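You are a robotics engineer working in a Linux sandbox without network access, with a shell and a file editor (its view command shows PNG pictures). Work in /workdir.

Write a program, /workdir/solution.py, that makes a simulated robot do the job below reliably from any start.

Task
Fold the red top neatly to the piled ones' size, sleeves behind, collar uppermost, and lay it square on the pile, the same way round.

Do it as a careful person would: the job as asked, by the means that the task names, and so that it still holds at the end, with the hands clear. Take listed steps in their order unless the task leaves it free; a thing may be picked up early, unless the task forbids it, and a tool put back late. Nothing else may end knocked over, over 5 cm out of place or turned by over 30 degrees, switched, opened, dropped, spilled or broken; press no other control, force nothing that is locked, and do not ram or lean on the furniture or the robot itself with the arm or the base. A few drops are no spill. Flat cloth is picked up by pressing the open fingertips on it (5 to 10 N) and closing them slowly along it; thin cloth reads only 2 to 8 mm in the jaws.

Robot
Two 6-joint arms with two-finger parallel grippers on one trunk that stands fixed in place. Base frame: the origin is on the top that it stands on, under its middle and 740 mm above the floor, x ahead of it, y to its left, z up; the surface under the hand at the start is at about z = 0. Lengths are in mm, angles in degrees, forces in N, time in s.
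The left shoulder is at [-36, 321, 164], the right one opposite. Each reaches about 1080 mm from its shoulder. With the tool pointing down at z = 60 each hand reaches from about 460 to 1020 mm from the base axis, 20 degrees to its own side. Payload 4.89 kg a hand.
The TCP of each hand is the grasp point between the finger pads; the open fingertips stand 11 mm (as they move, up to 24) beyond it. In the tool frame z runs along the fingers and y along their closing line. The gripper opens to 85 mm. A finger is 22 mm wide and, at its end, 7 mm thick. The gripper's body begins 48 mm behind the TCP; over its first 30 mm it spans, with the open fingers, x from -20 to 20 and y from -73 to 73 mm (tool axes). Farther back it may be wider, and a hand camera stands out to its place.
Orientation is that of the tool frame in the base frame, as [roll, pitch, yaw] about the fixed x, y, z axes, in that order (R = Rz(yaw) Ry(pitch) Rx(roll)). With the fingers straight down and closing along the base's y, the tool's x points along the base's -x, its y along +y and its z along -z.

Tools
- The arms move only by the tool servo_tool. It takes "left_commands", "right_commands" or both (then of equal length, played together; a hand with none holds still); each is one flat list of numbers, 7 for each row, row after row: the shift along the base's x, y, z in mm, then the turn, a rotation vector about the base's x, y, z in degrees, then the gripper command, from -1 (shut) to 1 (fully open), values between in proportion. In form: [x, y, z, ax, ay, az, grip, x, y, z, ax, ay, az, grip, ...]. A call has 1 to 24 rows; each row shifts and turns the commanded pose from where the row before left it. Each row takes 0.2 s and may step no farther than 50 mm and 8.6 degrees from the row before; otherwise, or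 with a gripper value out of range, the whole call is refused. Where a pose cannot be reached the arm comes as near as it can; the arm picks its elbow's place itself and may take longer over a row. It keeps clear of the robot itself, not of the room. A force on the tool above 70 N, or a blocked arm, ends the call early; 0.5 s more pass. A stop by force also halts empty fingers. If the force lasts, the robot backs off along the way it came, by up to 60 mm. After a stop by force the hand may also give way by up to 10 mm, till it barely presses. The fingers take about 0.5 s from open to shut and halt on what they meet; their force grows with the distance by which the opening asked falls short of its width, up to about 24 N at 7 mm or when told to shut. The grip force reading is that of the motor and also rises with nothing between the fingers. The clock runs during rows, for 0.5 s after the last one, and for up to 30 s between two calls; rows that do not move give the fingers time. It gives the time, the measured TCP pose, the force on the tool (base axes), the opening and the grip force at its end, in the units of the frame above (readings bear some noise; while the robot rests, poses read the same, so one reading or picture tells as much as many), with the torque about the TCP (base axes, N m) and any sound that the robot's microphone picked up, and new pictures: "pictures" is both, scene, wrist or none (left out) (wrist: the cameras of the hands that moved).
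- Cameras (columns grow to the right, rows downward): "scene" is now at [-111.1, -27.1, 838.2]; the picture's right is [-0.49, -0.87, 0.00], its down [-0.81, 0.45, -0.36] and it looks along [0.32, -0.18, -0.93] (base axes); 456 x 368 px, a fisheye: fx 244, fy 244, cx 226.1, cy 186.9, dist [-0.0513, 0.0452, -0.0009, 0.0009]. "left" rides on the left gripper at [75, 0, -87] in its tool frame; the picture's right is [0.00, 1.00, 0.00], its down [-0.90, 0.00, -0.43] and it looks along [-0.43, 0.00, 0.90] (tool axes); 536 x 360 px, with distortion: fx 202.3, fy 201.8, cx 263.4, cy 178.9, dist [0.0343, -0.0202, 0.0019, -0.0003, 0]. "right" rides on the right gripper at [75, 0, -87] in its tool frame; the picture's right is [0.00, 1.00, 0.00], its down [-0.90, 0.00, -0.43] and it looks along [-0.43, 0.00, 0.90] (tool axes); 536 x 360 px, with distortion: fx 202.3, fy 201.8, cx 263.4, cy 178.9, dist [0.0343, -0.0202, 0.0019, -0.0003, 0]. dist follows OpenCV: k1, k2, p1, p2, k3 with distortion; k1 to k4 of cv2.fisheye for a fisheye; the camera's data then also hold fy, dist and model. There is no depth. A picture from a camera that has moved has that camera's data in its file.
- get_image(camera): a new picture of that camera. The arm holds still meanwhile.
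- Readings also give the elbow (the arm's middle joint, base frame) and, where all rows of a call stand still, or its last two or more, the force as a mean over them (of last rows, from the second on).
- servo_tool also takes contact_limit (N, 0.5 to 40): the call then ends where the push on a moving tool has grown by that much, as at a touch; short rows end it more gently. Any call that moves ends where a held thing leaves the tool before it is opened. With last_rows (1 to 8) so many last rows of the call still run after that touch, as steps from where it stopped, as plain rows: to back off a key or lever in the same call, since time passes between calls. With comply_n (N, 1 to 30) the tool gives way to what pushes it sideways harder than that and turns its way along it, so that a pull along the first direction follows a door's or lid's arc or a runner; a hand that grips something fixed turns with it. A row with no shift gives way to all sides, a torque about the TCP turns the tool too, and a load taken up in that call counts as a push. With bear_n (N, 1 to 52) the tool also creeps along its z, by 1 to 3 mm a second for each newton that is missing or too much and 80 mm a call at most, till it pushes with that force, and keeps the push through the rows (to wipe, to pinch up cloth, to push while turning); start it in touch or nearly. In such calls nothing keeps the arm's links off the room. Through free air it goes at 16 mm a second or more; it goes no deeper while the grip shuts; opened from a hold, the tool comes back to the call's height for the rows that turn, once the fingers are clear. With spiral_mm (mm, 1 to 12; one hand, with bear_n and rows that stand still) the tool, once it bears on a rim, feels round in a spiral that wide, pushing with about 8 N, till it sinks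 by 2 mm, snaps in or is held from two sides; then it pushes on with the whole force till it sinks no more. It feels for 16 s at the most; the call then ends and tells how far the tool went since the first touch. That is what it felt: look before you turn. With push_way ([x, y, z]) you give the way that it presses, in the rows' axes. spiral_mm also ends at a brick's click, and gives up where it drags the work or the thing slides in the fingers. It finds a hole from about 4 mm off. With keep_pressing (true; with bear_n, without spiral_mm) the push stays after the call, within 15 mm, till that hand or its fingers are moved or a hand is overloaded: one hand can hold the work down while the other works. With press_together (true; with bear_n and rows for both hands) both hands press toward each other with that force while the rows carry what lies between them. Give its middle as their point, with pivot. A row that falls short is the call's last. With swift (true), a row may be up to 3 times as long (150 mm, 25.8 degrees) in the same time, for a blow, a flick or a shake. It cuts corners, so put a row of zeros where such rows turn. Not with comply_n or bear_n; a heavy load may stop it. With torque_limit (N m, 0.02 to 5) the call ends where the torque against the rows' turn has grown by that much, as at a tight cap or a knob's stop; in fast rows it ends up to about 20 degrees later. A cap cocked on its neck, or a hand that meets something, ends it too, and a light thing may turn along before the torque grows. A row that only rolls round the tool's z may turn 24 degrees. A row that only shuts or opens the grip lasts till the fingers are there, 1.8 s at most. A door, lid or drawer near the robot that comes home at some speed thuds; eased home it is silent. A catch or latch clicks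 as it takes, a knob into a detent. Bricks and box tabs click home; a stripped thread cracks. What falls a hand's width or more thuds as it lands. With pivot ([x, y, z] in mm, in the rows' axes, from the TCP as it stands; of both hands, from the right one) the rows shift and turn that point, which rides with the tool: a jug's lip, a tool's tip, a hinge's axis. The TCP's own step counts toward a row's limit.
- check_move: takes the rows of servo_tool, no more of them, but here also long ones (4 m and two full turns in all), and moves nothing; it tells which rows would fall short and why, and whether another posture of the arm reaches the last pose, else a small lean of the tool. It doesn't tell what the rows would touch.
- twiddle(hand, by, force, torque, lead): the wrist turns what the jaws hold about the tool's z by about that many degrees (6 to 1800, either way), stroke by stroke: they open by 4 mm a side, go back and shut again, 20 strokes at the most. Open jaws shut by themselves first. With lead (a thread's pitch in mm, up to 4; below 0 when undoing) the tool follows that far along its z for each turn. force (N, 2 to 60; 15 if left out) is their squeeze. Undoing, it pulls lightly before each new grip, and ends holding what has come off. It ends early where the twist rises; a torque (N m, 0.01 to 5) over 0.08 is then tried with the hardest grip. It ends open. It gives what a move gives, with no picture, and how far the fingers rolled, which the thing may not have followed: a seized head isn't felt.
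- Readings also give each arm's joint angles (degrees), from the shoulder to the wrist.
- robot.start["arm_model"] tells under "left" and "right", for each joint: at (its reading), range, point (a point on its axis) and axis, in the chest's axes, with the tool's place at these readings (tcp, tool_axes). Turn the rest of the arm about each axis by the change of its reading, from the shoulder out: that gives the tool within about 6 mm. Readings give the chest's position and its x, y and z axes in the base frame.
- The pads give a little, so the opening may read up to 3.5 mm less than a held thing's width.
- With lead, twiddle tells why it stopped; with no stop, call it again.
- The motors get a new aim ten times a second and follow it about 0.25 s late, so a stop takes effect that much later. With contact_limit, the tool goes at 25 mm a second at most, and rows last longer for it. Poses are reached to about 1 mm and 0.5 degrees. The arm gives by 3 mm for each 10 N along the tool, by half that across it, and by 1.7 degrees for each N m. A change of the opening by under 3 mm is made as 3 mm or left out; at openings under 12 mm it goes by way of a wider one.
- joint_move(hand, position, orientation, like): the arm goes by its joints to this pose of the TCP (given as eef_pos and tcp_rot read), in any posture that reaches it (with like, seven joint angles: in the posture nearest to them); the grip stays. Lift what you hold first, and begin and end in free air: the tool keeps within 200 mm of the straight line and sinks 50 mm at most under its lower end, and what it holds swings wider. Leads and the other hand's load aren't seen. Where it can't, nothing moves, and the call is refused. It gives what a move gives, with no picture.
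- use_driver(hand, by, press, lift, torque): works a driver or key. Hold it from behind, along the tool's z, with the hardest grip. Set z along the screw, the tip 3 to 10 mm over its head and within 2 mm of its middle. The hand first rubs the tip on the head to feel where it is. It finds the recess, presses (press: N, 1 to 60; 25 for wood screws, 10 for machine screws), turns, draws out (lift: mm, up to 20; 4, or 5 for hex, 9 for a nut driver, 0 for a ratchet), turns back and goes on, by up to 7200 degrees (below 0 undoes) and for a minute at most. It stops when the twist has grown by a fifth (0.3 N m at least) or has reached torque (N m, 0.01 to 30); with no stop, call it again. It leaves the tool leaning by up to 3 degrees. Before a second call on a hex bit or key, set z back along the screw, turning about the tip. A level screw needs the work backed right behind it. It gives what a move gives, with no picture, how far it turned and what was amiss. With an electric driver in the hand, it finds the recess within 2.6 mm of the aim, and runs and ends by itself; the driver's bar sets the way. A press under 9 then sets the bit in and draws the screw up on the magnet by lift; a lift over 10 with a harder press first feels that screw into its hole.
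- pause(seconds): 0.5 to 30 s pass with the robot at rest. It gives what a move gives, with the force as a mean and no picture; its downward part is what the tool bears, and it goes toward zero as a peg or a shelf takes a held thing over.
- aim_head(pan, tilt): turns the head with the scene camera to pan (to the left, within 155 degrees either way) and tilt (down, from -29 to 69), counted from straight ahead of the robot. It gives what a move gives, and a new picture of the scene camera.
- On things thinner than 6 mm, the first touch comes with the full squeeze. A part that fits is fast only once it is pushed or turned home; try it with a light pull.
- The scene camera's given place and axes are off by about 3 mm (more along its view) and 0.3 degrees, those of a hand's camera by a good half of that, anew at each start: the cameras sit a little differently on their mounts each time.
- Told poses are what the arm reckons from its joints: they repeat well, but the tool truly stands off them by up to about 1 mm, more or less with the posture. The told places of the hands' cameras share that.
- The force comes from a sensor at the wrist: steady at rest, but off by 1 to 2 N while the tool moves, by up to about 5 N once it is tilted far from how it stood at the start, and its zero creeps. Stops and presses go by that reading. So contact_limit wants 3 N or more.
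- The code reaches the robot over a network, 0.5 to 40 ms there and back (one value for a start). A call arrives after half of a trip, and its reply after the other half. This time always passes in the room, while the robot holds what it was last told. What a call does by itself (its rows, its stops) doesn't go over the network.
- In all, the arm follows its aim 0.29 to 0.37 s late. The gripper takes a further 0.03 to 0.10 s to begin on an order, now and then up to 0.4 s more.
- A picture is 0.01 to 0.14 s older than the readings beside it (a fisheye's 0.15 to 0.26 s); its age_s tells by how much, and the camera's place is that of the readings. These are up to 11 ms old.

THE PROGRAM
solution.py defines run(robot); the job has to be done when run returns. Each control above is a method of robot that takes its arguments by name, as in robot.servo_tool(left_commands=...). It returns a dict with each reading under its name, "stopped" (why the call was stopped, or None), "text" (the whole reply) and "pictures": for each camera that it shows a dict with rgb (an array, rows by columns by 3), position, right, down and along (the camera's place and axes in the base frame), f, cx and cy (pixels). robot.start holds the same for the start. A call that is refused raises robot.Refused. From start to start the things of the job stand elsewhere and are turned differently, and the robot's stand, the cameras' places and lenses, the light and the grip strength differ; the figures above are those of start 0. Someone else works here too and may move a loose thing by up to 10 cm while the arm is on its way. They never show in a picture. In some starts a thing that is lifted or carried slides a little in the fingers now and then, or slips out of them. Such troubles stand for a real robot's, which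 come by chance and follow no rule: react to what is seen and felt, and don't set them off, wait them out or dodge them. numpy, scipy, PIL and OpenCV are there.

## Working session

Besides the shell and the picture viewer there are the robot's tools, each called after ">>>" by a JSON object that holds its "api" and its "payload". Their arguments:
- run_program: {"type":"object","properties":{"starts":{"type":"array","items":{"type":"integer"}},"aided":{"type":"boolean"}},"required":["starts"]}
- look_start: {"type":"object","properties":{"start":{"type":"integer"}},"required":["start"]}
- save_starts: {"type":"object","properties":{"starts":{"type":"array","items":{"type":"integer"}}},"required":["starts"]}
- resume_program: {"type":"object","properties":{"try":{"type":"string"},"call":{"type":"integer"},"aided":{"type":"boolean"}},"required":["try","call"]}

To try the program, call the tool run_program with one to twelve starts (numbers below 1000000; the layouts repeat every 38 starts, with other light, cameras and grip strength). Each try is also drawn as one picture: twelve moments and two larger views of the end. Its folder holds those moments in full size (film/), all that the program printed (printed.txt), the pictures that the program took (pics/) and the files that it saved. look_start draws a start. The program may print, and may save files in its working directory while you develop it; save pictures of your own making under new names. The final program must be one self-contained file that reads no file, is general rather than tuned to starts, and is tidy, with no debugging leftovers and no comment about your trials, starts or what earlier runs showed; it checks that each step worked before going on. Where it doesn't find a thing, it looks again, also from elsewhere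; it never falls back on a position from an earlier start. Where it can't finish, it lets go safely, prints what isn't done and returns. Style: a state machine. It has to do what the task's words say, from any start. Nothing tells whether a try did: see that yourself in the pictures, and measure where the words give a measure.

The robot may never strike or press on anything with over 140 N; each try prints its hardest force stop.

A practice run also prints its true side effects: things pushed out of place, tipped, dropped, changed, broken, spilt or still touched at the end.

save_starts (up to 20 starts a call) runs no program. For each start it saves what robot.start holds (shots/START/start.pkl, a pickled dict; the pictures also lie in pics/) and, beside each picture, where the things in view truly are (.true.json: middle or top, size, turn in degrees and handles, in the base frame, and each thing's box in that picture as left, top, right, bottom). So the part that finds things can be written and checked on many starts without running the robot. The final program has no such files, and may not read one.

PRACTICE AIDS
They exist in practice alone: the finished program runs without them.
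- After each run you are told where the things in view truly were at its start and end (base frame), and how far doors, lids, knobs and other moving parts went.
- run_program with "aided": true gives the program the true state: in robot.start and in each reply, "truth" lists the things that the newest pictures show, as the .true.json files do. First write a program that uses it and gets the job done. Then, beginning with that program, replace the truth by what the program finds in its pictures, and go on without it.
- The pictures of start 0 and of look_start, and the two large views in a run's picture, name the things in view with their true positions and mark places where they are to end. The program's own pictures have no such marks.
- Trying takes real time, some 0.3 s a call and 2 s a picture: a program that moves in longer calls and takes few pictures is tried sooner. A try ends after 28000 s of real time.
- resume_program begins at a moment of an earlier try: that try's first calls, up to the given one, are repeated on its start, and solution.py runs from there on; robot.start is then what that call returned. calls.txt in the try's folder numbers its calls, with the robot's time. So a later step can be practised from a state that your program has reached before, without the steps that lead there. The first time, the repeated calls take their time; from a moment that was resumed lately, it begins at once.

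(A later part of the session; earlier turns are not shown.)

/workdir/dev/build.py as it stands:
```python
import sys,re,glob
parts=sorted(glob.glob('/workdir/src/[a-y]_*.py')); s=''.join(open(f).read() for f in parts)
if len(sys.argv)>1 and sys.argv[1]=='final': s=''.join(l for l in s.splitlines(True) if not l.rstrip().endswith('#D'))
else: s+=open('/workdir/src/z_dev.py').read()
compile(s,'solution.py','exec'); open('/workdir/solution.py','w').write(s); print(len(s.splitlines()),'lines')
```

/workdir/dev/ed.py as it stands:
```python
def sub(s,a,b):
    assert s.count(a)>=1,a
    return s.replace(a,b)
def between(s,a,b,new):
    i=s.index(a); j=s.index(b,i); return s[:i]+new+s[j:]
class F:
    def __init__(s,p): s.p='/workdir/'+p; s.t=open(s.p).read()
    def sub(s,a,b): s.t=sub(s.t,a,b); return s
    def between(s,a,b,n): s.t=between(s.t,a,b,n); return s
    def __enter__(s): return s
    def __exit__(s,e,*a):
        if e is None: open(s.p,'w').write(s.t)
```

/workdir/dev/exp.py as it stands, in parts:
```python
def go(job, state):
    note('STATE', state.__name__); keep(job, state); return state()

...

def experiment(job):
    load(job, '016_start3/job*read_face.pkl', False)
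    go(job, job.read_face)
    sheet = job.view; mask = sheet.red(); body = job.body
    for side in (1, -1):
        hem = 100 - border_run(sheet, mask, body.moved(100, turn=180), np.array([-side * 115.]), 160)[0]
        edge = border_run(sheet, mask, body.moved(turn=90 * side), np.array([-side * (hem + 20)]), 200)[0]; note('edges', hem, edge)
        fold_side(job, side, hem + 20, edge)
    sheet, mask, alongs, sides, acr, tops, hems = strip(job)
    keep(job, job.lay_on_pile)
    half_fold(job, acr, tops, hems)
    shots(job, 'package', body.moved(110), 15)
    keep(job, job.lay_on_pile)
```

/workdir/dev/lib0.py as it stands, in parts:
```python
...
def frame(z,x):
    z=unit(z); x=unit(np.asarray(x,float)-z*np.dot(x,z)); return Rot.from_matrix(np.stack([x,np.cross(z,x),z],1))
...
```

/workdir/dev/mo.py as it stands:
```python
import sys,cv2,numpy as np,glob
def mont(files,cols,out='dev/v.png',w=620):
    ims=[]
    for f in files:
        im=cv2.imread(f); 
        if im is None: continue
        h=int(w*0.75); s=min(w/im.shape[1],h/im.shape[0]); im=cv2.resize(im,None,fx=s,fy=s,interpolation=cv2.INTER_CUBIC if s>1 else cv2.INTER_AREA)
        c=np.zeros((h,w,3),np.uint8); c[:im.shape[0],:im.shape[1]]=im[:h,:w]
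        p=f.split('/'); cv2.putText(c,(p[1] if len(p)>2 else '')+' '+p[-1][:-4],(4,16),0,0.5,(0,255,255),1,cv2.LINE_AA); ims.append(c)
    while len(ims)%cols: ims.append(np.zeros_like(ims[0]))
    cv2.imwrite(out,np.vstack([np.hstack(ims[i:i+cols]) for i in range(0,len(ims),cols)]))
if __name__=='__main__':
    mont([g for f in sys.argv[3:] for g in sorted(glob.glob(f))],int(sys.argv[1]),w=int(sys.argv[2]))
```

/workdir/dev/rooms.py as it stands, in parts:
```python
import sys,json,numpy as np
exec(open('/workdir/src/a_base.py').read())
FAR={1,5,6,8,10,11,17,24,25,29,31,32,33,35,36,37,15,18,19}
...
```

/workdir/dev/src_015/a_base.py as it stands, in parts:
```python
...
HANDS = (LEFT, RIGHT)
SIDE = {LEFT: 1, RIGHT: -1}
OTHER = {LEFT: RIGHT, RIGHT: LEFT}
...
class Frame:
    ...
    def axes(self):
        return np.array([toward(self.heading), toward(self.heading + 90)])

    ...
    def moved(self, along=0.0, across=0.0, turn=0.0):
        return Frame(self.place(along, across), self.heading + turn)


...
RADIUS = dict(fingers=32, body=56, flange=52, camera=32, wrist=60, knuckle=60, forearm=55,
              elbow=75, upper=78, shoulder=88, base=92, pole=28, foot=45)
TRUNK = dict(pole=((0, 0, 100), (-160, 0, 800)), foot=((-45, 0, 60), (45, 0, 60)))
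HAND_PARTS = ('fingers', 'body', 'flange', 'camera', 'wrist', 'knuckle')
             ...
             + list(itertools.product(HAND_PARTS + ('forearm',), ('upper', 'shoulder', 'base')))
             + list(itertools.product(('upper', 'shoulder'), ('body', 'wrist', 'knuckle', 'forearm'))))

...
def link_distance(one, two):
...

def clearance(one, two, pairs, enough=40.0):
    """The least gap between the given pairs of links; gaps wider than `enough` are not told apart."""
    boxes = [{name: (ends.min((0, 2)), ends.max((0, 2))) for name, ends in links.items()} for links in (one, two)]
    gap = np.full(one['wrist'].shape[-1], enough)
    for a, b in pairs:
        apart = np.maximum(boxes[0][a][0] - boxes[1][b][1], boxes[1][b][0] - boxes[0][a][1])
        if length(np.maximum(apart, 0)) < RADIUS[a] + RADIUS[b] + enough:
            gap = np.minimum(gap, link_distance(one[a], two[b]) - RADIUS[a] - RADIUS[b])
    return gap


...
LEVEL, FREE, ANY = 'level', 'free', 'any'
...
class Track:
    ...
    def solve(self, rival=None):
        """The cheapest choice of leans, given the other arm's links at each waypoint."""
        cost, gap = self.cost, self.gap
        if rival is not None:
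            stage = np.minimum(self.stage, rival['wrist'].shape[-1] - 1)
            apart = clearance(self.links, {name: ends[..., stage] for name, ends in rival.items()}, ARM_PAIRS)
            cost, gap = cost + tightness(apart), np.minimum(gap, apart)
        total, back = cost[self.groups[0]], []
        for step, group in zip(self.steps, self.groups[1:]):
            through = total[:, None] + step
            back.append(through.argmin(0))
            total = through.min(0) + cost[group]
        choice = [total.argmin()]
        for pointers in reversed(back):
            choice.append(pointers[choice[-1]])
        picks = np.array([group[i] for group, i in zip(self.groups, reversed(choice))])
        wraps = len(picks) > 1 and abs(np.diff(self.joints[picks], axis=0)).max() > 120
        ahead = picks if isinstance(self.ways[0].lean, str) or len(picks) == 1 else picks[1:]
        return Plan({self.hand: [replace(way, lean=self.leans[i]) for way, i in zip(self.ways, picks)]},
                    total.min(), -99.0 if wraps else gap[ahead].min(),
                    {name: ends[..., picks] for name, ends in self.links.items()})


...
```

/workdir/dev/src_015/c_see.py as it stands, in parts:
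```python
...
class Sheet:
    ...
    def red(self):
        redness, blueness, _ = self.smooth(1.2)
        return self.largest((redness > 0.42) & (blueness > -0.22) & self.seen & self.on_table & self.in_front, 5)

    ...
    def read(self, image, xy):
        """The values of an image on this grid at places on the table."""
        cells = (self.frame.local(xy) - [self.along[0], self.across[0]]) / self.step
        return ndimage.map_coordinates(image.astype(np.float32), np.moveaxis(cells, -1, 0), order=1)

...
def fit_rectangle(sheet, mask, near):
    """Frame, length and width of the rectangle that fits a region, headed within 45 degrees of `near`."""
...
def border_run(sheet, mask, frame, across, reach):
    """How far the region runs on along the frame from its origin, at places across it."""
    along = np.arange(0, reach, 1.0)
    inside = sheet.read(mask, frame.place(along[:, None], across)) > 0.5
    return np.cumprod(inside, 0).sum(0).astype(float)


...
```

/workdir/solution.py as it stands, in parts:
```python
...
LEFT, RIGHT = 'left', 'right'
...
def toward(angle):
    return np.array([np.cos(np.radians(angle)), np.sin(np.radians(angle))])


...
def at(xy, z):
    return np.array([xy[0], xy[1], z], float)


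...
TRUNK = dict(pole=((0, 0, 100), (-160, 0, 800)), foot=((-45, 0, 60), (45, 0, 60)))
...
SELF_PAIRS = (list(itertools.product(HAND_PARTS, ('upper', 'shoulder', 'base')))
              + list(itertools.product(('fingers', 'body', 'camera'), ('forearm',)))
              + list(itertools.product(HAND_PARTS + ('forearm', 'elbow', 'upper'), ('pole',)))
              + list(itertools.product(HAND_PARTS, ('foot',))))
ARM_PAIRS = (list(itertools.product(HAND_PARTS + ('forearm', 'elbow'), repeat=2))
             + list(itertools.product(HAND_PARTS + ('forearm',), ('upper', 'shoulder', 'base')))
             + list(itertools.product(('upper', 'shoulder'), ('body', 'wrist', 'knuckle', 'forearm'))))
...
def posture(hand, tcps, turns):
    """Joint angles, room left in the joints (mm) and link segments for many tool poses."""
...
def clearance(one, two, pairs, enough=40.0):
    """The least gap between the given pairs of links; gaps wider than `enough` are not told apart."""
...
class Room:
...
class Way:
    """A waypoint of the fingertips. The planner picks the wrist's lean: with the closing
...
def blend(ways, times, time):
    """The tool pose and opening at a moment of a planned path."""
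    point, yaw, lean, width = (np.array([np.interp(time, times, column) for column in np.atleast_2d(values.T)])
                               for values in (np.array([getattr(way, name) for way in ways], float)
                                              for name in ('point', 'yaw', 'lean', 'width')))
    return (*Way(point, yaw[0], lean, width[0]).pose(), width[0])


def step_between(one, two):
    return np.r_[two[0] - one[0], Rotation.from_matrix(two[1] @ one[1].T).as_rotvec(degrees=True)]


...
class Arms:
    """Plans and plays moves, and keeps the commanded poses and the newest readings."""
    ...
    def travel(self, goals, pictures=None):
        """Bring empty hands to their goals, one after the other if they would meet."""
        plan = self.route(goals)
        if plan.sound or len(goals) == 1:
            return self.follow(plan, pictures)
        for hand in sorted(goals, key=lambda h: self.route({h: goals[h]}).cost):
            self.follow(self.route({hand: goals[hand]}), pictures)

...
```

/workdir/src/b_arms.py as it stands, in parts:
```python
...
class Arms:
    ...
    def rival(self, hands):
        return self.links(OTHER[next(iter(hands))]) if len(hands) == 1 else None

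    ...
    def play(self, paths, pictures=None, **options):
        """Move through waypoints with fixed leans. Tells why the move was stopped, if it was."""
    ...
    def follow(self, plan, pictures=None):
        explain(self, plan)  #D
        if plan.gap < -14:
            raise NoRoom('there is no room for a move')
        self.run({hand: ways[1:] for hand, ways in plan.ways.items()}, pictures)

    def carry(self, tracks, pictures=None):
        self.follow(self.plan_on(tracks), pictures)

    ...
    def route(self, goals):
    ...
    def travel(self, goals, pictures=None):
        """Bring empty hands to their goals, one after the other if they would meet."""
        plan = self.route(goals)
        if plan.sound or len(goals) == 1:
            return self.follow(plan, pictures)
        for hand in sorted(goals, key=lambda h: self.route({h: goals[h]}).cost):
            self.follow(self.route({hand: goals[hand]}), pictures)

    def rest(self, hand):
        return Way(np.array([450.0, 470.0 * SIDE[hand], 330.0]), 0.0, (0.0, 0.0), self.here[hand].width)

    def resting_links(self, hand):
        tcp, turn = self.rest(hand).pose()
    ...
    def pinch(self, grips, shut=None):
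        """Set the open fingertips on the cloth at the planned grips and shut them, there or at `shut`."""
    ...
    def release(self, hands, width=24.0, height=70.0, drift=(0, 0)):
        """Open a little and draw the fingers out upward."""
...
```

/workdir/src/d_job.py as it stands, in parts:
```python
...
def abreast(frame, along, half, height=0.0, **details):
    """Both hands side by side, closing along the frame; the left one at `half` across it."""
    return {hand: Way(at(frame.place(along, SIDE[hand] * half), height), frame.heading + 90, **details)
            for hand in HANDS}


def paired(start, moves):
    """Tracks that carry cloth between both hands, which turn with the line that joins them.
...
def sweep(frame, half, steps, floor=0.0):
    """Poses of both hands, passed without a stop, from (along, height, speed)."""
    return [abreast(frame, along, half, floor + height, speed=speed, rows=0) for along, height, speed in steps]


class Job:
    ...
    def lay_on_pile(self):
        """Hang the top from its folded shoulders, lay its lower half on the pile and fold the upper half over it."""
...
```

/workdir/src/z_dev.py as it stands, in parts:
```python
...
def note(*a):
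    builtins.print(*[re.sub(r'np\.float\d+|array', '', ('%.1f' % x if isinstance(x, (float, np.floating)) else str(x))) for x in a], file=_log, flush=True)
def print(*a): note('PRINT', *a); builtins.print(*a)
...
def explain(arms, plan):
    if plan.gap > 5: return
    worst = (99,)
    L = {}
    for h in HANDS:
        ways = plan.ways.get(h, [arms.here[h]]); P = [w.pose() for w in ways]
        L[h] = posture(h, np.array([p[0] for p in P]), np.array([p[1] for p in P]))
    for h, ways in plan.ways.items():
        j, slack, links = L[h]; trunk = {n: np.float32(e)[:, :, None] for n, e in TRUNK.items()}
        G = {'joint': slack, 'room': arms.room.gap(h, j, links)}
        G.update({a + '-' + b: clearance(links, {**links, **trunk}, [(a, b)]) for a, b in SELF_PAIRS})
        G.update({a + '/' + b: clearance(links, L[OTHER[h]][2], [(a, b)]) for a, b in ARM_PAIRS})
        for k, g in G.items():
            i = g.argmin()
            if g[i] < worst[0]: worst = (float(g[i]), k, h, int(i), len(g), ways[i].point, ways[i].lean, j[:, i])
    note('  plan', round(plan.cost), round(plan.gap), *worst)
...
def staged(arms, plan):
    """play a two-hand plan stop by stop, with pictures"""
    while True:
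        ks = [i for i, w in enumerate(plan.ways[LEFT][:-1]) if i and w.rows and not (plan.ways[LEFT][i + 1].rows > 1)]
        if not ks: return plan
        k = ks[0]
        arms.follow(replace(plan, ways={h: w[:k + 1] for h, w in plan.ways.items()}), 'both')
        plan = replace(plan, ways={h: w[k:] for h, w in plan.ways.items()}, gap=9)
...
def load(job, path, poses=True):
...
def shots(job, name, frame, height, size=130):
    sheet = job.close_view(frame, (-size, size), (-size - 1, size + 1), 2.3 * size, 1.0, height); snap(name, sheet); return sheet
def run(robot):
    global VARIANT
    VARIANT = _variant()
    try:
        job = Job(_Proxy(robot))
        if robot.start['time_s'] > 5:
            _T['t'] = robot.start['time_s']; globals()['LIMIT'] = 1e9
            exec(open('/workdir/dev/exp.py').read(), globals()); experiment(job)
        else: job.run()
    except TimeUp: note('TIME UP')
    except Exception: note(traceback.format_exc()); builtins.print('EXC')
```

View /workdir/dev/v.png

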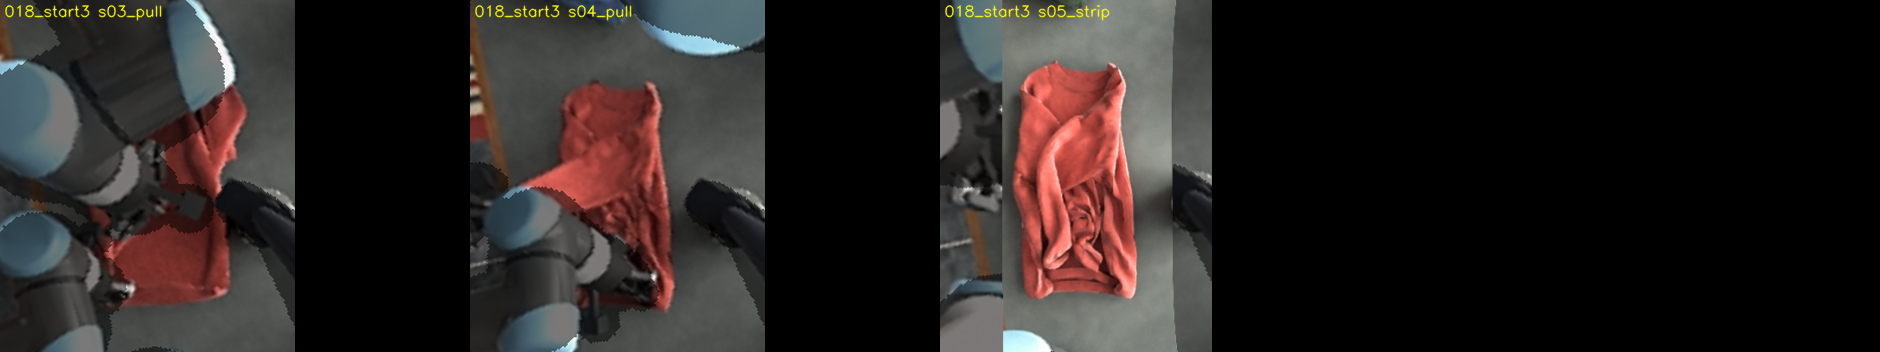

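```bash
cd /workdir; cut -c1-200 runs/018_start3/log.txt | grep -v "^      T\|seam" | head -16; ls runs/018_start3/film; cat runs/018_start3/calls.txt | tail -20 | tr '\n' ';'; python3 -c "
import cv2
im=cv2.imread('runs/018_start3/film.png'); cv2.imwrite('dev/v.png',im[600:])"
```

```text
STATE read_face
#1 servo8 t=70.9 r=12 [450. 470. 355.] w24.6 f[-0. -1. -0.] [252.  42. 333.] w85.0 f[ 0.  0. -0.]
hem (([105., 233.]), -55, 277, (1.0))
neck [312. -90.] -56.5 misfit 5.9 reach 383.4
#2 servo5 t=73.0 r=16 [450. 470. 354.] w24.6 f[-1. -1. -1.] [296. -65. 104.] w85.0 f[-0.  0.  0.]
front -1.9 misfit 6.3 TRUE 1.0
edges 20.0 143.0
cuff 1 [493. 196.] [518. 193.] -169.7
side 1 90 985.0 -20.2
side 1 190 21.2 17.2
#3 servo11 t=77.1 r=21 [230. 295.  50.] w36.3 f[-0. -0. -0.] [520. -49.  42.] w64.0 f[ 0.  0. -0.]
#4 servo5 t=79.9 r=37 [216. 284.  29.] w3.1 f[-1.  0.  6.] [520. -50.  25.] w4.7 f[-0.  0. -0.]
#5 servo16 t=83.8 r=76 [155. 258.  39.] w2.7 f[-0. -1.  0.] [112.  58. 215.] w4.7 f[-0.  0. -0.]
#6 servo13 t=87.1 r=105 [352. 399. 293.] w21.4 f[-2. -1. -1.] [123. 163.  46.] w4.7 f[-0.  2. -1.]
#7 servo4 t=88.6 r=113 [352. 399. 293.] w21.4 f[-2. -1. -1.] [126. 168. 117.] w49.9 f[-0.  1. -1.]
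edges 29.0 146.0
00_67s.png
01_71s.png
02_73s.png
03_80s.png
04_84s.png
05_92s.png
06_99s.png
07_103s.png
08_110s.png
09_119s.png
10_123s.png
11_123s.png
30 66.8 s servo_tool;31 68.3 s servo_tool;32 70.9 s servo_tool;33 73.0 s servo_tool;34 77.1 s servo_tool;35 79.9 s servo_tool;36 83.8 s servo_tool;37 87.1 s servo_tool;38 88.6 s servo_tool;39 92.3 s servo_tool;40 99.2 s servo_tool;41 103.3 s servo_tool;42 106.4 s servo_tool;43 107.9 s servo_tool;44 110.0 s servo_tool;45 113.3 s servo_tool;46 115.2 s servo_tool;47 118.6 s servo_tool;48 120.5 s servo_tool;49 123.0 s servo_tool;
```

View /workdir/dev/v.png

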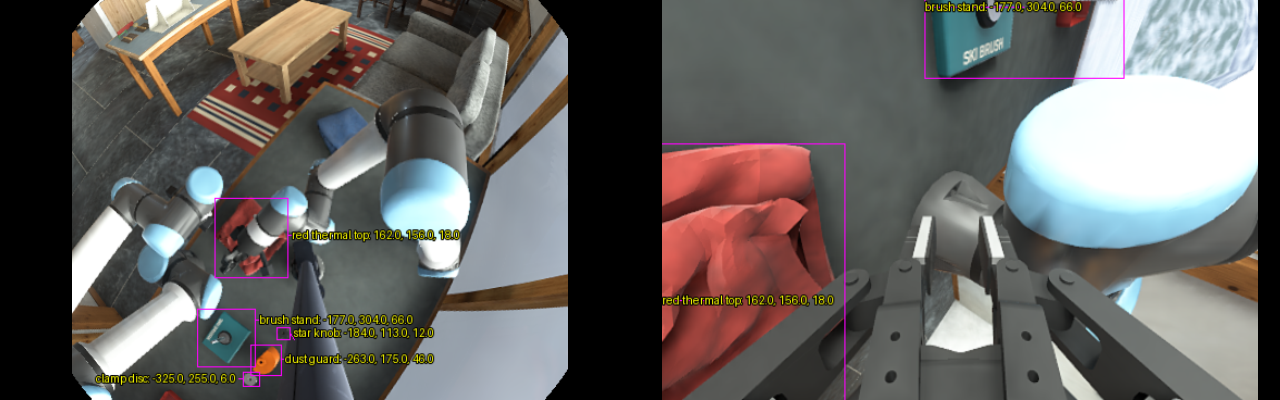

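```bash
cd /workdir; cat > /tmp/e.py <<'EOF'
exec(open('/workdir/dev/ed.py').read())
with F('src/b_arms.py') as f:
    f.between("        plan = self.route(goals)\n        if plan.sound or", "    def rest(self", '''        plan = self.route(goals)
        if len(goals) == 1:
            return self.follow(plan, pictures)
        if plan.gap > 4 and not self.play({hand: ways[1:] for hand, ways in plan.ways.items()}, pictures):
            return None
        first = min((self.route({hand: goals[hand]}) for hand in goals), key=lambda single: single.cost)
        self.follow(first)
        self.follow(self.route({hand: goals[hand] for hand in goals if hand not in first.ways}), pictures)

''')
with F('dev/exp.py') as f:
    f.t = f.t[:f.t.index("def experiment")] + '''def carry(self, sheet, half=72, bite=30):
    arms, pile = self.arms, self.room.pile
    mask = sheet.red()
    pack, long, wide = fit_rectangle(sheet, mask, self.body.heading + 180)
    note('pack', pack, long, wide)
    across = -self.side * half
    edge = {h: border_run(sheet, mask, pack, np.array([SIDE[h] * across]), 160)[0] for h in HANDS}; note('edge', edge)
    grips = {h: abreast(pack, edge[h] - bite + 24, across, 0.5, lean=LEVEL, width=48)[h] for h in HANDS}
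    shut = {h: abreast(pack, edge[h] - bite, across, 0.5)[h].point for h in HANDS}
    a = np.mean(list(edge.values())) - bite
    hang = a + long / 2
    across = -self.side * (half + 1)
    moves = sweep(pack, across, ((a - 15, 60, 30), (a - 90, hang + 10, 40), (a - 130, hang + 75, 50)))
    moves += [abreast(pile.frame, -long / 2 + 5, across, pile.height + hang + 35, speed=45), abreast(pile.frame, -long / 2 + 5, across, pile.height + hang + 20, rows=3)]
    moves += sweep(pile.frame, across, ((-long / 2 + 12, hang - 5, 20), (-long / 2 + 45, hang - 22, 25), (a - 45, 75, 25)), pile.height)
    moves += [abreast(pile.frame, a + 4, across, pile.height + 22, speed=22, rows=0, liked=15 * pile.frame.axes[0])]
    tracks = paired(grips, moves)
    plan = arms.plan({h: [grips[h], *tracks[h]] for h in HANDS}, (0, 180))
    note('carry', plan.cost, plan.gap, [w[-1].lean for w in plan.ways.values()])
    arms.pinch({h: w[0] for h, w in plan.ways.items()}, shut)
    arms.follow(staged(arms, plan), 'both')
    arms.release(HANDS, 36, drift=25 * pile.frame.axes[0])

def experiment(job):
    load(job, '018_start3/job*lay_on_pile.pkl', False)
    sheet = shots(job, 'package', job.body.moved(110), 15)
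    carry(job, sheet)
    go(job, job.verify)
'''
EOF
python3 /tmp/e.py; python3 dev/build.py
```

```text
1604 lines
```

>>> {"api": "resume_program", "payload": {"try": "018_start3", "call": 48, "aided": true}}

```text
start 3: the program ran to its end; ended at 123 s after 1 calls; force stops 0; side effects: none; picture: runs/019_start3/film.png
truly, at the start (base frame, mm): red thermal top middle [220.0, -11.0, 27.0], its own corners (two of the hem, then the upper outer ends) [[277.0, -89.0, 2.0], [126.0, 83.0, 4.0], [205.0, 39.0, 1.0], [237.0, -17.0, 1.0]], the middle of its top edge [130.0, -13.0, 2.0], 16% lying open; folded blue thermal top middle [461.0, -234.0, 39.0], turned 108.0 degrees; folded green thermal top middle [464.0, -245.0, 13.0], turned 106.0 degrees
truly, at the end (base frame, mm): red thermal top middle [162.0, 156.0, 18.0], its own corners (two of the hem, then the upper outer ends) [[96.0, 165.0, 8.0], [166.0, 203.0, 5.0], [135.0, 133.0, 24.0], [181.0, 199.0, 17.0]], the middle of its top edge [99.0, 218.0, 19.0], 21% lying open; brush stand middle [-177.0, 304.0, 66.0], turned 135.0 degrees; star knob middle [-184.0, 113.0, 12.0], turned 135.0 degrees; dust guard middle [-263.0, 175.0, 46.0], turned 135.0 degrees; clamp disc middle [-325.0, 255.0, 6.0], turned 135.0 degrees
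EXC
```

```bash
cd /workdir; cut -c1-200 runs/019_start3/log.txt | grep -v "^      T\|seam" | tail -45; python3 dev/mo.py 4 470 runs/019_start3/s0*.png runs/019_start3/pics/*right.png
```

```text
  plan 143 1 1.5 shoulder/body left 7 9 [450. 470. 330.] [0. 0.] [-27. -17. 103.  86.  90. -27.]
#1 servo10 t=122.8 r=372 [155. 302. 149.] w25.0 f[ 0. -1. -0.] [ 34. 215. 122.] w25.0 f[-0.  2. -1.] left hand out of reach, approached as far as the arm can: row 1 (row 1: the arm would meet the othe
ASTRAY left 396 [450. 470. 330.] [0. 0.]
Traceback (most recent call last):
  File "solution.py", line 1601, in run
    exec(open('/workdir/dev/exp.py').read(), globals()); experiment(job)
                                                         ~~~~~~~~~~^^^^^
  File "<string>", line 121, in experiment
  File "solution.py", line 1593, in shots
    sheet = job.close_view(frame, (-size, size), (-size - 1, size + 1), 2.3 * size, 1.0, height); snap(name, sheet); return sheet
  File "solution.py", line 1114, in close_view
    arms.travel({RIGHT: goal, LEFT: arms.rest(LEFT)}, 'both')
    ~~~~~~~~~~~^^^^^^^^^^^^^^^^^^^^^^^^^^^^^^^^^^^^^^^^^^^^^^
  File "solution.py", line 612, in travel
    self.follow(first)
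    ~~~~~~~~~~~^^^^^^^
  File "solution.py", line 567, in follow
    self.run({hand: ways[1:] for hand, ways in plan.ways.items()}, pictures)
    ~~~~~~~~^^^^^^^^^^^^^^^^^^^^^^^^^^^^^^^^^^^^^^^^^^^^^^^^^^^^^^^^^^^^^^^^
  File "solution.py", line 561, in run
    raise Setback(f'a move was stopped: {stopped}')
<run_path>.Setback: a move was stopped: the arm fell short
Traceback (most recent call last):
  File "/workdir/dev/mo.py", line 13, in <module>
    mont([g for f in sys.argv[3:] for g in sorted(glob.glob(f))],int(sys.argv[1]),w=int(sys.argv[2]))
    ~~~~^^^^^^^^^^^^^^^^^^^^^^^^^^^^^^^^^^^^^^^^^^^^^^^^^^^^^^^^^^^^^^^^^^^^^^^^^^^^^^^^^^^^^^^^^^^^^
  File "/workdir/dev/mo.py", line 11, in mont
    cv2.imwrite(out,np.vstack([np.hstack(ims[i:i+cols]) for i in range(0,len(ims),cols)]))
                    ~~~~~~~~~^^^^^^^^^^^^^^^^^^^^^^^^^^^^^^^^^^^^^^^^^^^^^^^^^^^^^^^^^^^^
ValueError: need at least one array to concatenate
```

View /workdir/dev/v.png

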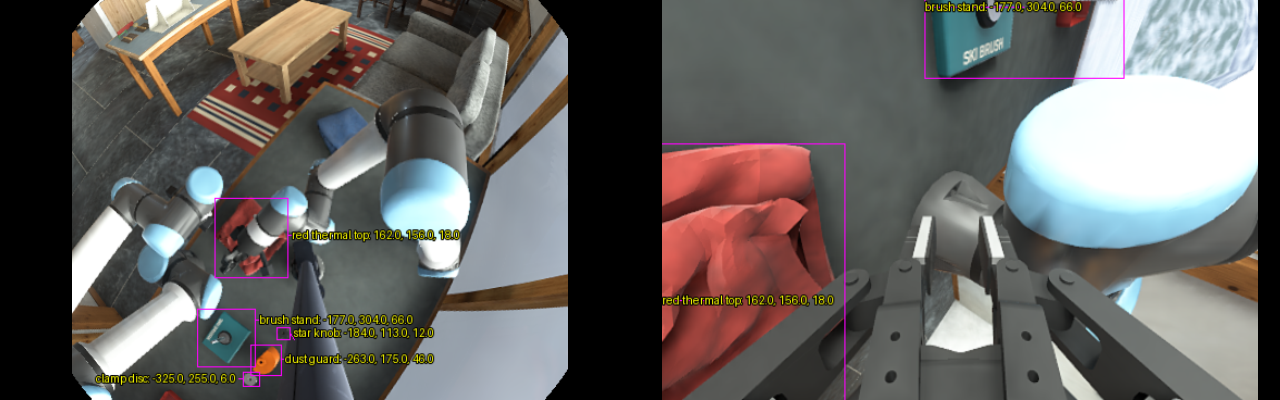

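```bash
cd /workdir; cat > dev/cal.py <<'EOF'
import pickle, time
def cal(robot):
    arms = Arms(robot, Room()); arms.room.pan_limit = dict.fromkeys(HANDS, 150.0)
    rng = np.random.default_rng(int(re.search(r'start(\d+)', os.getcwd()).group(1)))
    arms.travel({h: Way(np.array([480., 300 * SIDE[h], 300.]), -60.0 * SIDE[h], (0., 0.), 40.) for h in HANDS})
    out = []; t0 = time.time(); trunk = {n: np.float32(e)[:, :, None] for n, e in TRUNK.items()}
    while len(out) < 500 and time.time() - t0 < 420:
        mode = len(out) % 3
        c = np.array([rng.uniform(60, 600), rng.uniform(-330, 330), rng.uniform(20, 400)])
        if mode == 0: c = np.array([rng.uniform(40, 260), rng.choice([-1, 1]) * rng.uniform(130, 330), rng.uniform(20, 300)])
        d = at(rng.uniform(45, 150) * toward(rng.uniform(0, 180)), rng.normal() * (40 if mode else 10))
        w = rng.choice([0, 24, 44, 85])
        goal = {h: Way(c + SIDE[h] * d, rng.uniform(-150, 150), rng.uniform(0, 55) * toward(rng.uniform(0, 360)), w) for h in HANDS}
        P = {}; L = {}; ok = True
        for h in HANDS:
            a = arms.here[h]; b = goal[h]
            ts = np.r_[np.linspace(0, .7, 8), np.linspace(.72, 1, 15)]
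            P[h] = [blend([a, b], [0, 1], t) for t in ts]
            j, s, L[h] = posture(h, np.array([p[0] for p in P[h]]), np.array([p[1] for p in P[h]]))
            if min(s.min(), clearance(L[h], {**L[h], **trunk}, SELF_PAIRS).min()) < 12 or abs(np.diff(j, axis=1)).max() > 60: ok = False; break
        if not ok: continue
        g = clearance(L[LEFT], L[RIGHT], ARM_PAIRS); g = np.minimum(g, clearance(L[RIGHT], L[LEFT], ARM_PAIRS))
        if not -30 < g.min() < 25 or g[:9].min() < 25: continue
        rows = {h + '_commands': np.ravel([np.r_[step_between(a, b), b[2] / 42.5 - 1] for a, b in zip(P[h], P[h][1:])]).tolist() for h in HANDS}
        try: r = robot.check_move(**rows)
        except robot.Refused as e: note('refused', e); continue
        out.append((P, r['text']))
        if len(out) < 12: note(g, r['text'])
    pickle.dump(out, open('samples.pkl', 'wb')); note(len(out))
def run(robot): cal(robot)
EOF
python3 dev/build.py; cat dev/cal.py >> solution.py
```

```text
1604 lines
```

>>> {"api": "run_program", "payload": {"starts": [3,12,13,14], "aided": true}}

```text
start 3: the program ran to its end; ended at 37 s after 501 calls; force stops 0; side effects: none; picture: runs/020_start3/film.png
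truly, at the start (base frame, mm): red thermal top middle [220.0, -11.0, 27.0], its own corners (two of the hem, then the upper outer ends) [[277.0, -89.0, 2.0], [126.0, 83.0, 4.0], [205.0, 39.0, 1.0], [237.0, -17.0, 1.0]], the middle of its top edge [130.0, -13.0, 2.0], 16% lying open; folded blue thermal top middle [461.0, -234.0, 39.0], turned 108.0 degrees; folded green thermal top middle [464.0, -245.0, 13.0], turned 106.0 degrees
truly, at the end (base frame, mm): red thermal top middle [220.0, -11.0, 27.0], its own corners (two of the hem, then the upper outer ends) [[277.0, -89.0, 2.0], [126.0, 83.0, 4.0], [205.0, 39.0, 1.0], [237.0, -17.0, 1.0]], the middle of its top edge [130.0, -13.0, 2.0], 16% lying open; folded blue thermal top middle [461.0, -234.0, 39.0], turned 108.0 degrees; folded green thermal top middle [464.0, -245.0, 13.0], turned 106.0 degrees

start 12: the program ran to its end; ended at 49 s after 501 calls; force stops 0; side effects: none; picture: runs/020_start12/film.png
truly, at the start (base frame, mm): red thermal top middle [243.0, 74.0, 27.0], its own corners (two of the hem, then the upper outer ends) [[322.0, 18.0, 2.0], [124.0, 135.0, 4.0], [213.0, 117.0, 1.0], [261.0, 74.0, 1.0]], the middle of its top edge [158.0, 45.0, 2.0], 16% lying open; folded blue thermal top middle [509.0, -202.0, 39.0], turned 121.0 degrees; folded green thermal top middle [516.0, -211.0, 13.0], turned 119.0 degrees
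truly, at the end (base frame, mm): red thermal top middle [243.0, 74.0, 27.0], its own corners (two of the hem, then the upper outer ends) [[322.0, 18.0, 2.0], [124.0, 135.0, 4.0], [213.0, 117.0, 1.0], [261.0, 74.0, 1.0]], the middle of its top edge [158.0, 45.0, 2.0], 16% lying open; folded blue thermal top middle [509.0, -202.0, 39.0], turned 121.0 degrees; folded green thermal top middle [516.0, -211.0, 13.0], turned 119.0 degrees

start 13: the program ran to its end; ended at 45 s after 501 calls; force stops 0; side effects: none; picture: runs/020_start13/film.png
truly, at the start (base frame, mm): red thermal top middle [254.0, 35.0, 27.0], its own corners (two of the hem, then the upper outer ends) [[309.0, -44.0, 2.0], [162.0, 133.0, 4.0], [240.0, 86.0, 1.0], [270.0, 29.0, 1.0]], the middle of its top edge [164.0, 36.0, 2.0], 16% lying open; folded blue thermal top middle [527.0, -185.0, 39.0], turned 125.0 degrees; folded green thermal top middle [536.0, -193.0, 13.0], turned 123.0 degrees
truly, at the end (base frame, mm): red thermal top middle [254.0, 35.0, 27.0], its own corners (two of the hem, then the upper outer ends) [[309.0, -44.0, 2.0], [162.0, 133.0, 4.0], [240.0, 86.0, 1.0], [270.0, 29.0, 1.0]], the middle of its top edge [164.0, 36.0, 2.0], 16% lying open; folded blue thermal top middle [527.0, -185.0, 39.0], turned 125.0 degrees; folded green thermal top middle [536.0, -193.0, 13.0], turned 123.0 degrees

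start 14: the program ran to its end; ended at 35 s after 501 calls; force stops 0; side effects: none; picture: runs/020_start14/film.png
truly, at the start (base frame, mm): red thermal top middle [182.0, -59.0, 27.0], its own corners (two of the hem, then the upper outer ends) [[235.0, -140.0, 2.0], [94.0, 41.0, 4.0], [170.0, -8.0, 1.0], [199.0, -66.0, 1.0]], the middle of its top edge [92.0, -55.0, 2.0], 16% lying open; folded blue thermal top middle [433.0, -285.0, 39.0], turned 138.0 degrees; folded green thermal top middle [452.0, -285.0, 13.0], turned 135.0 degrees
truly, at the end (base frame, mm): red thermal top middle [182.0, -59.0, 27.0], its own corners (two of the hem, then the upper outer ends) [[235.0, -140.0, 2.0], [94.0, 41.0, 4.0], [170.0, -8.0, 1.0], [199.0, -66.0, 1.0]], the middle of its top edge [92.0, -55.0, 2.0], 16% lying open; folded blue thermal top middle [433.0, -285.0, 39.0], turned 138.0 degrees; folded green thermal top middle [452.0, -285.0, 13.0], turned 135.0 degrees
```

```bash
cd /workdir; cut -c1-420 runs/020_start3/log.txt | tail -14
```

```text
[40. 40. 40. 40. 40. 40. 40. 40. 40. 40. 40. 40. 40. 40. 40. 40. 40. 40. 32. 22. 13.  4. -4.] every row is in reach
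[40. 40. 40. 40. 40. 40. 40. 40. 40. 40. 40. 40. 40. 40. 40. 40. 40. 32. 24. 16.  8.  1. -5.] every row is in reach
[40. 40. 40. 40. 40. 40. 40. 40. 40. 40. 40. 40. 40. 40. 40. 40. 40. 40. 40. 37. 29. 22. 15.] every row is in reach
[ 40.  40.  40.  40.  40.  40.  40.  40.  40.  40.  40.  40.  40.  40.  40.  40.  40.  40.  36.  24.  12.   0. -12.] every row is in reach
[40. 40. 40. 40. 40. 40. 40. 40. 40. 40. 40. 40. 40. 40. 40. 40. 40. 38. 28. 20. 11.  3. -5.] every row is in reach
[ 40.  40.  40.  40.  40.  40.  40.  40.  40.  40.  40.  40.  40.  40.  40.  40.  39.  31.  21.  11.   0. -10. -21.] every row is in reach
[40. 40. 40. 40. 40. 40. 40. 40. 40. 40. 40. 40. 40. 40. 40. 40. 40. 40. 40. 40. 40. 33. 22.] every row is in reach
[40. 40. 40. 40. 40. 40. 40. 40. 40. 40. 40. 40. 40. 40. 40. 40. 39. 31. 24. 18. 12.  7.  3.] every row is in reach
[ 40.  40.  40.  40.  40.  40.  40.  40.  40.  40.  40.  40.  40.  40.  38.  28.  19.   9.   1.  -8. -15. -22. -29.] every row is in reach
[ 40.  40.  40.  40.  40.  40.  40.  40.  40.  40.  40.  40.  37.  31.  24.  14.   4.  -5. -12. -17. -19. -19. -16.] every row is in reach
[40. 40. 40. 40. 40. 40. 40. 40. 40. 40. 40. 40. 40. 40. 40. 40. 40. 40. 35. 26. 18. 10.  1.] every row is in reach
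500
```

```bash
cd /workdir; cat > dev/fit4.py <<'EOF'
import pickle,glob,re,collections,sys
exec(open('/workdir/src/a_base.py').read())
S=[x for f in glob.glob('/workdir/runs/020*/samples.pkl') for x in pickle.load(open(f,'rb'))]
print(collections.Counter(re.sub(r'\d+','N',t)[:150] for _,t in S).most_common(8))
names=['fingers','body','flange','camera','wrist','knuckle','forearm','elbow','upper','shoulder','base']
pairs=[(a,b) for i,a in enumerate(names) for b in names[i:]]
D=[];Y=[];W=[]
for P,t in S:
    L={h:posture(h,np.array([p[0] for p in P[h]]),np.array([p[1] for p in P[h]]))[2] for h in HANDS}
    d=np.array([np.minimum(link_distance(L[LEFT][a],L[RIGHT][b]),link_distance(L[LEFT][b],L[RIGHT][a]))-RADIUS[a]-RADIUS[b] for a,b in pairs]).T
    m=re.search(r'row (\d+)',t)
    if m and 'other arm' not in t: continue
    k=int(m.group(1)) if m else 23
    for i in range(9,min(k,23)): D.append(d[i]);Y.append(0)
    if m: D.append(d[k]);Y.append(1)
D=np.array(D);Y=np.array(Y); print(len(Y),Y.sum())
near=D.argmin(1); g=D.min(1)
for j in np.unique(near):
    f=g[(near==j)&(Y==1)]; o=g[(near==j)&(Y==0)]
    if (o<25).sum()+len(f)>3: print(pairs[j],'fail',len(f),np.percentile(f,[10,50,90,100]).round() if len(f) else '','ok n',(o<25).sum(),'ok min',np.percentile(o,[0,2]).round() if len(o) else '')
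EOF
python3 dev/fit4.py; grep -h "other arm" runs/0*/log.txt | sed 's/.*\] \(.*\)$/\1/' | cut -c1-260 | sort | uniq -c | sort -rn | head
```

```text
[('every row is in reach', 1808), ('left hand would fall short: row N (row N: the arm would meet the other arm; short by N.N mm and N.N degrees; another posture of the arm reaches the la', 51), ('right hand would fall short: row N (row N: the arm would meet the other arm; short by N.N mm and N.N degrees; another posture of the arm reaches the l', 28), ('left hand would fall short: row N, N (row N: the arm would meet the other arm; short by N.N mm and N.N degrees; another posture of the arm reaches the', 24), ('left hand would fall short: row N (row N: the arm would meet the other arm; short by N.N mm and N.N degrees; no clear posture reaches the last pose fr', 20), ('right hand would fall short: row N (row N: the arm would meet the other arm; short by N.N mm and N.N degrees; no clear posture reaches the last pose f', 13), ('left hand would fall short: row N, N, N (row N: the arm would meet the other arm; short by N.N mm and N.N degrees; another posture of the arm reaches ', 9), ('left hand would fall short: row N, N (row N: the arm would meet the other arm; short by N.N mm and N.N degrees; no clear posture reaches the last pose', 7)]
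27813 192
('fingers', 'body') fail 1 [-19. -19. -19. -19.] ok n 150 ok min [-27. -10.]
('fingers', 'flange') fail 0  ok n 20 ok min [-10.  -9.]
('fingers', 'camera') fail 0  ok n 192 ok min [-26. -15.]
('fingers', 'wrist') fail 0  ok n 13 ok min [-12. -11.]
('fingers', 'upper') fail 4 [-22. -12.  -5.  -5.] ok n 104 ok min [-29. -22.]
('fingers', 'shoulder') fail 17 [-26. -16.  -8.  -5.] ok n 133 ok min [-20.  -8.]
('body', 'body') fail 1 [-19. -19. -19. -19.] ok n 765 ok min [-30. -12.]
('body', 'flange') fail 2 [-14. -13. -13. -13.] ok n 38 ok min [-29. -24.]
('body', 'camera') fail 1 [-28. -28. -28. -28.] ok n 1942 ok min [-30. -20.]
('body', 'wrist') fail 16 [-29. -21.  -5.  -3.] ok n 774 ok min [-30. -17.]
('body', 'knuckle') fail 2 [-3. -3. -2. -2.] ok n 13 ok min [-25. -15.]
('body', 'upper') fail 9 [-23. -12.  -4.  -2.] ok n 84 ok min [-21. -10.]
('body', 'shoulder') fail 18 [-16.  -6.  -1.   3.] ok n 91 ok min [-27.  -5.]
('flange', 'camera') fail 3 [-26. -24. -20. -20.] ok n 262 ok min [-28. -21.]
('flange', 'wrist') fail 11 [-25. -20. -15. -13.] ok n 464 ok min [-30. -22.]
('flange', 'knuckle') fail 0  ok n 24 ok min [-29. -28.]
('camera', 'camera') fail 0  ok n 341 ok min [-28. -16.]
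('camera', 'wrist') fail 9 [-29. -26. -19. -18.] ok n 552 ok min [-28. -16.]
('camera', 'knuckle') fail 0  ok n 9 ok min [-5. -4.]
('camera', 'upper') fail 6 [-23. -14.  -9.  -8.] ok n 225 ok min [-30. -19.]
('camera', 'shoulder') fail 9 [-23. -18. -12.  -7.] ok n 91 ok min [-19. -12.]
('wrist', 'wrist') fail 32 [-26. -20. -12.  -2.] ok n 2531 ok min [-30. -16.]
('wrist', 'knuckle') fail 20 [-22. -15.  -5.   5.] ok n 185 ok min [-27. -19.]
('wrist', 'forearm') fail 1 [-19. -19. -19. -19.] ok n 20 ok min [-16. -13.]
('wrist', 'upper') fail 27 [-17.  -1.   9.  22.] ok n 224 ok min [-29. -16.]
('knuckle', 'knuckle') fail 3 [-15. -10.  -2.  -0.] ok n 14 ok min [-26. -25.]
      3 degrees about the base axes)', 'pictures': {}}
      2 left hand out of reach, approached as far as the arm can: row 1 (row 1: the arm would meet the other arm; short by 36.0 mm and 6.0 degrees)
      1 {'stopped': None, 'text': 'left hand would fall short: row 1 (row 1: the arm would meet the other arm; short by 71.0 mm and 14.0 degrees; no clear posture reaches the last pose from here)', 'left hand would fall short': 'row 1 (row 1: the arm would meet the ot
      1 right hand would fall short: row 21, 22 (row 21: the arm would meet the other arm; short by 5.0 mm and 1.0 degrees; another posture of the arm reaches the last pose)
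      1 right hand would fall short: row 19, 20, 21 (row 19: the arm would meet the other arm; short by 8.0 mm and 0.0 degrees; another posture of the arm reaches the last pose)
      1 right hand out of reach, approached as far as the arm can: row 7 (row 7: the arm would meet the other arm; short by 4.0 mm and 0.0 degrees)
      1 right hand out of reach, approached as far as the arm can: row 7 (row 7: the arm would meet the other arm; short by 10.0 mm and 1.0 degrees)
      1 right hand out of reach, approached as far as the arm can: row 1 (row 1: the arm would meet the other arm; short by 49.0 mm and 5.0 degrees)
      1 right hand out of reach, approached as far as the arm can: row 1 (row 1: the arm would meet the other arm; short by 35.0 mm and 0.0 degrees)
      1 left hand would fall short: row 20, 21 (row 20: the arm would meet the other arm; short by 5.0 mm and 3.0 degrees; another posture of the arm reaches the last pose)
```

```bash
cd /workdir; cat > /tmp/e.py <<'EOF'
exec(open('/workdir/dev/ed.py').read())
with F('src/b_arms.py') as f:
    f.between("        first = min((self.route(", "    def rest(self", '''        order = sorted(goals, key=lambda hand: self.route({hand: goals[hand]}).cost)
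        try:
            self.follow(self.route({order[0]: goals[order[0]]}))
        except Setback:
            order.append(order[0])
        for hand in order[1:]:
            self.follow(self.route({hand: goals[hand]}), pictures)

''')
with F('src/a_base.py') as f:
    f.sub("TRUNK = dict(", "ARM_RADIUS = dict(RADIUS, fingers=29, body=53, camera=27, knuckle=63, upper=94, shoulder=100)  # arm to arm\nTRUNK = dict(")
    f.sub("def clearance(one, two, pairs, enough=40.0):", "def clearance(one, two, pairs, enough=40.0):")
    f.sub('''    gap = np.full(one['wrist'].shape[-1], enough)
''', '''    gap = np.full(one['wrist'].shape[-1], enough)
''')
    f.sub("def clearance(one, two, pairs, enough=40.0):", "def clearance(one, two, pairs, radius=RADIUS, enough=40.0):")
    f.sub("< RADIUS[a] + RADIUS[b] + enough", "< radius[a] + radius[b] + enough")
    f.sub("two[b]) - RADIUS[a] - RADIUS[b])", "two[b]) - radius[a] - radius[b])")
    f.sub("apart = clearance(self.links, {name: ends[..., stage] for name, ends in rival.items()}, ARM_PAIRS)",
          "apart = clearance(self.links, {name: ends[..., stage] for name, ends in rival.items()}, ARM_PAIRS, ARM_RADIUS)")
    f.sub("itertools.product(('upper', 'shoulder'), ('body', 'wrist', 'knuckle', 'forearm'))", "itertools.product(('upper', 'shoulder'), HAND_PARTS + ('forearm',))")
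with F('src/z_dev.py') as f:
    f.sub("L[OTHER[h]][2], [(a, b)])", "L[OTHER[h]][2], [(a, b)], ARM_RADIUS)")
EOF
python3 /tmp/e.py; python3 dev/build.py
```

```text
1609 lines
```

>>> {"api": "resume_program", "payload": {"try": "018_start3", "call": 48, "aided": true}}

```text
start 3: the program ran to its end; ended at 123 s after 1 calls; force stops 0; side effects: none; picture: runs/021_start3/film.png
truly, at the start (base frame, mm): red thermal top middle [220.0, -11.0, 27.0], its own corners (two of the hem, then the upper outer ends) [[277.0, -89.0, 2.0], [126.0, 83.0, 4.0], [205.0, 39.0, 1.0], [237.0, -17.0, 1.0]], the middle of its top edge [130.0, -13.0, 2.0], 16% lying open; folded blue thermal top middle [461.0, -234.0, 39.0], turned 108.0 degrees; folded green thermal top middle [464.0, -245.0, 13.0], turned 106.0 degrees
truly, at the end (base frame, mm): red thermal top middle [162.0, 156.0, 18.0], its own corners (two of the hem, then the upper outer ends) [[96.0, 165.0, 8.0], [166.0, 203.0, 5.0], [135.0, 133.0, 24.0], [181.0, 199.0, 17.0]], the middle of its top edge [99.0, 218.0, 19.0], 21% lying open; brush stand middle [-177.0, 304.0, 66.0], turned 135.0 degrees; star knob middle [-184.0, 113.0, 12.0], turned 135.0 degrees; dust guard middle [-263.0, 175.0, 46.0], turned 135.0 degrees; clamp disc middle [-325.0, 255.0, 6.0], turned 135.0 degrees
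EXC
```

```bash
cd /workdir; cut -c1-200 runs/021_start3/log.txt | grep -v "^      T\|seam" | tail -45; rm dev/v.png; python3 dev/mo.py 4 470 runs/021_start3/s0*.png runs/021_start3/pics/*right.png
```

```text
  plan 322 -18 -17.7 fingers/shoulder right 1 17 [ 27. 233. 115.] [ 30. -52.] [ 63.  27. 126. 197. 137.  49.]
  plan 427 -8 -11.2 shoulder/fingers left 0 9 [137. 305.  96.] [  4. -32.] [  41.  -30.  144.   89.   69. -102.]
#1 servo12 t=123.3 r=19 [182. 323. 178.] w25.0 f[-1. -1.  1.] [ 34. 215. 122.] w25.0 f[-0.  3. -1.] left hand out of reach, approached as far as the arm can: row 3 (row 3: the arm would meet the other
ASTRAY left 353 [450. 470. 330.] [0. 0.]
Traceback (most recent call last):
  File "solution.py", line 1606, in run
    exec(open('/workdir/dev/exp.py').read(), globals()); experiment(job)
                                                         ~~~~~~~~~~^^^^^
  File "<string>", line 121, in experiment
  File "solution.py", line 1598, in shots
    sheet = job.close_view(frame, (-size, size), (-size - 1, size + 1), 2.3 * size, 1.0, height); snap(name, sheet); return sheet
  File "solution.py", line 1119, in close_view
    arms.travel({RIGHT: goal, LEFT: arms.rest(LEFT)}, 'both')
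    ~~~~~~~~~~~^^^^^^^^^^^^^^^^^^^^^^^^^^^^^^^^^^^^^^^^^^^^^^
  File "solution.py", line 618, in travel
    self.follow(self.route({hand: goals[hand]}), pictures)
    ~~~~~~~~~~~^^^^^^^^^^^^^^^^^^^^^^^^^^^^^^^^^^^^^^^^^^^
  File "solution.py", line 568, in follow
    self.run({hand: ways[1:] for hand, ways in plan.ways.items()}, pictures)
    ~~~~~~~~^^^^^^^^^^^^^^^^^^^^^^^^^^^^^^^^^^^^^^^^^^^^^^^^^^^^^^^^^^^^^^^^
  File "solution.py", line 562, in run
    raise Setback(f'a move was stopped: {stopped}')
<run_path>.Setback: a move was stopped: the arm fell short
Traceback (most recent call last):
  File "/workdir/dev/mo.py", line 13, in <module>
    mont([g for f in sys.argv[3:] for g in sorted(glob.glob(f))],int(sys.argv[1]),w=int(sys.argv[2]))
    ~~~~^^^^^^^^^^^^^^^^^^^^^^^^^^^^^^^^^^^^^^^^^^^^^^^^^^^^^^^^^^^^^^^^^^^^^^^^^^^^^^^^^^^^^^^^^^^^^
  File "/workdir/dev/mo.py", line 11, in mont
    cv2.imwrite(out,np.vstack([np.hstack(ims[i:i+cols]) for i in range(0,len(ims),cols)]))
                    ~~~~~~~~~^^^^^^^^^^^^^^^^^^^^^^^^^^^^^^^^^^^^^^^^^^^^^^^^^^^^^^^^^^^^
ValueError: need at least one array to concatenate
```

View /workdir/dev/v.png

```text
The path /workdir/dev/v.png does not exist. Please provide a valid path.
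```

```bash
cd /workdir; cat > /tmp/e.py <<'EOF'
exec(open('/workdir/dev/ed.py').read())
with F('dev/exp.py') as f:
    f.sub("    sheet = shots(job, 'package', job.body.moved(110), 15)\n    carry", "    a = job.arms; a.run({RIGHT: [replace(a.here[RIGHT], point=a.here[RIGHT].point + [110, -130, 30])]})\n    sheet = shots(job, 'package', job.body.moved(110), 15)\n    carry")
EOF
python3 /tmp/e.py; python3 dev/build.py
```

```text
1609 lines
```

>>> {"api": "resume_program", "payload": {"try": "018_start3", "call": 48, "aided": true}}

```text
start 3: the program ran to its end; ended at 126 s after 2 calls; force stops 0; side effects: none; picture: runs/022_start3/film.png
truly, at the start (base frame, mm): red thermal top middle [220.0, -11.0, 27.0], its own corners (two of the hem, then the upper outer ends) [[277.0, -89.0, 2.0], [126.0, 83.0, 4.0], [205.0, 39.0, 1.0], [237.0, -17.0, 1.0]], the middle of its top edge [130.0, -13.0, 2.0], 16% lying open; folded blue thermal top middle [461.0, -234.0, 39.0], turned 108.0 degrees; folded green thermal top middle [464.0, -245.0, 13.0], turned 106.0 degrees
truly, at the end (base frame, mm): red thermal top middle [162.0, 156.0, 18.0], its own corners (two of the hem, then the upper outer ends) [[96.0, 165.0, 8.0], [166.0, 203.0, 5.0], [135.0, 133.0, 24.0], [181.0, 199.0, 17.0]], the middle of its top edge [99.0, 218.0, 19.0], 21% lying open; star knob middle [-184.0, 113.0, 12.0], turned 135.0 degrees
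EXC
```

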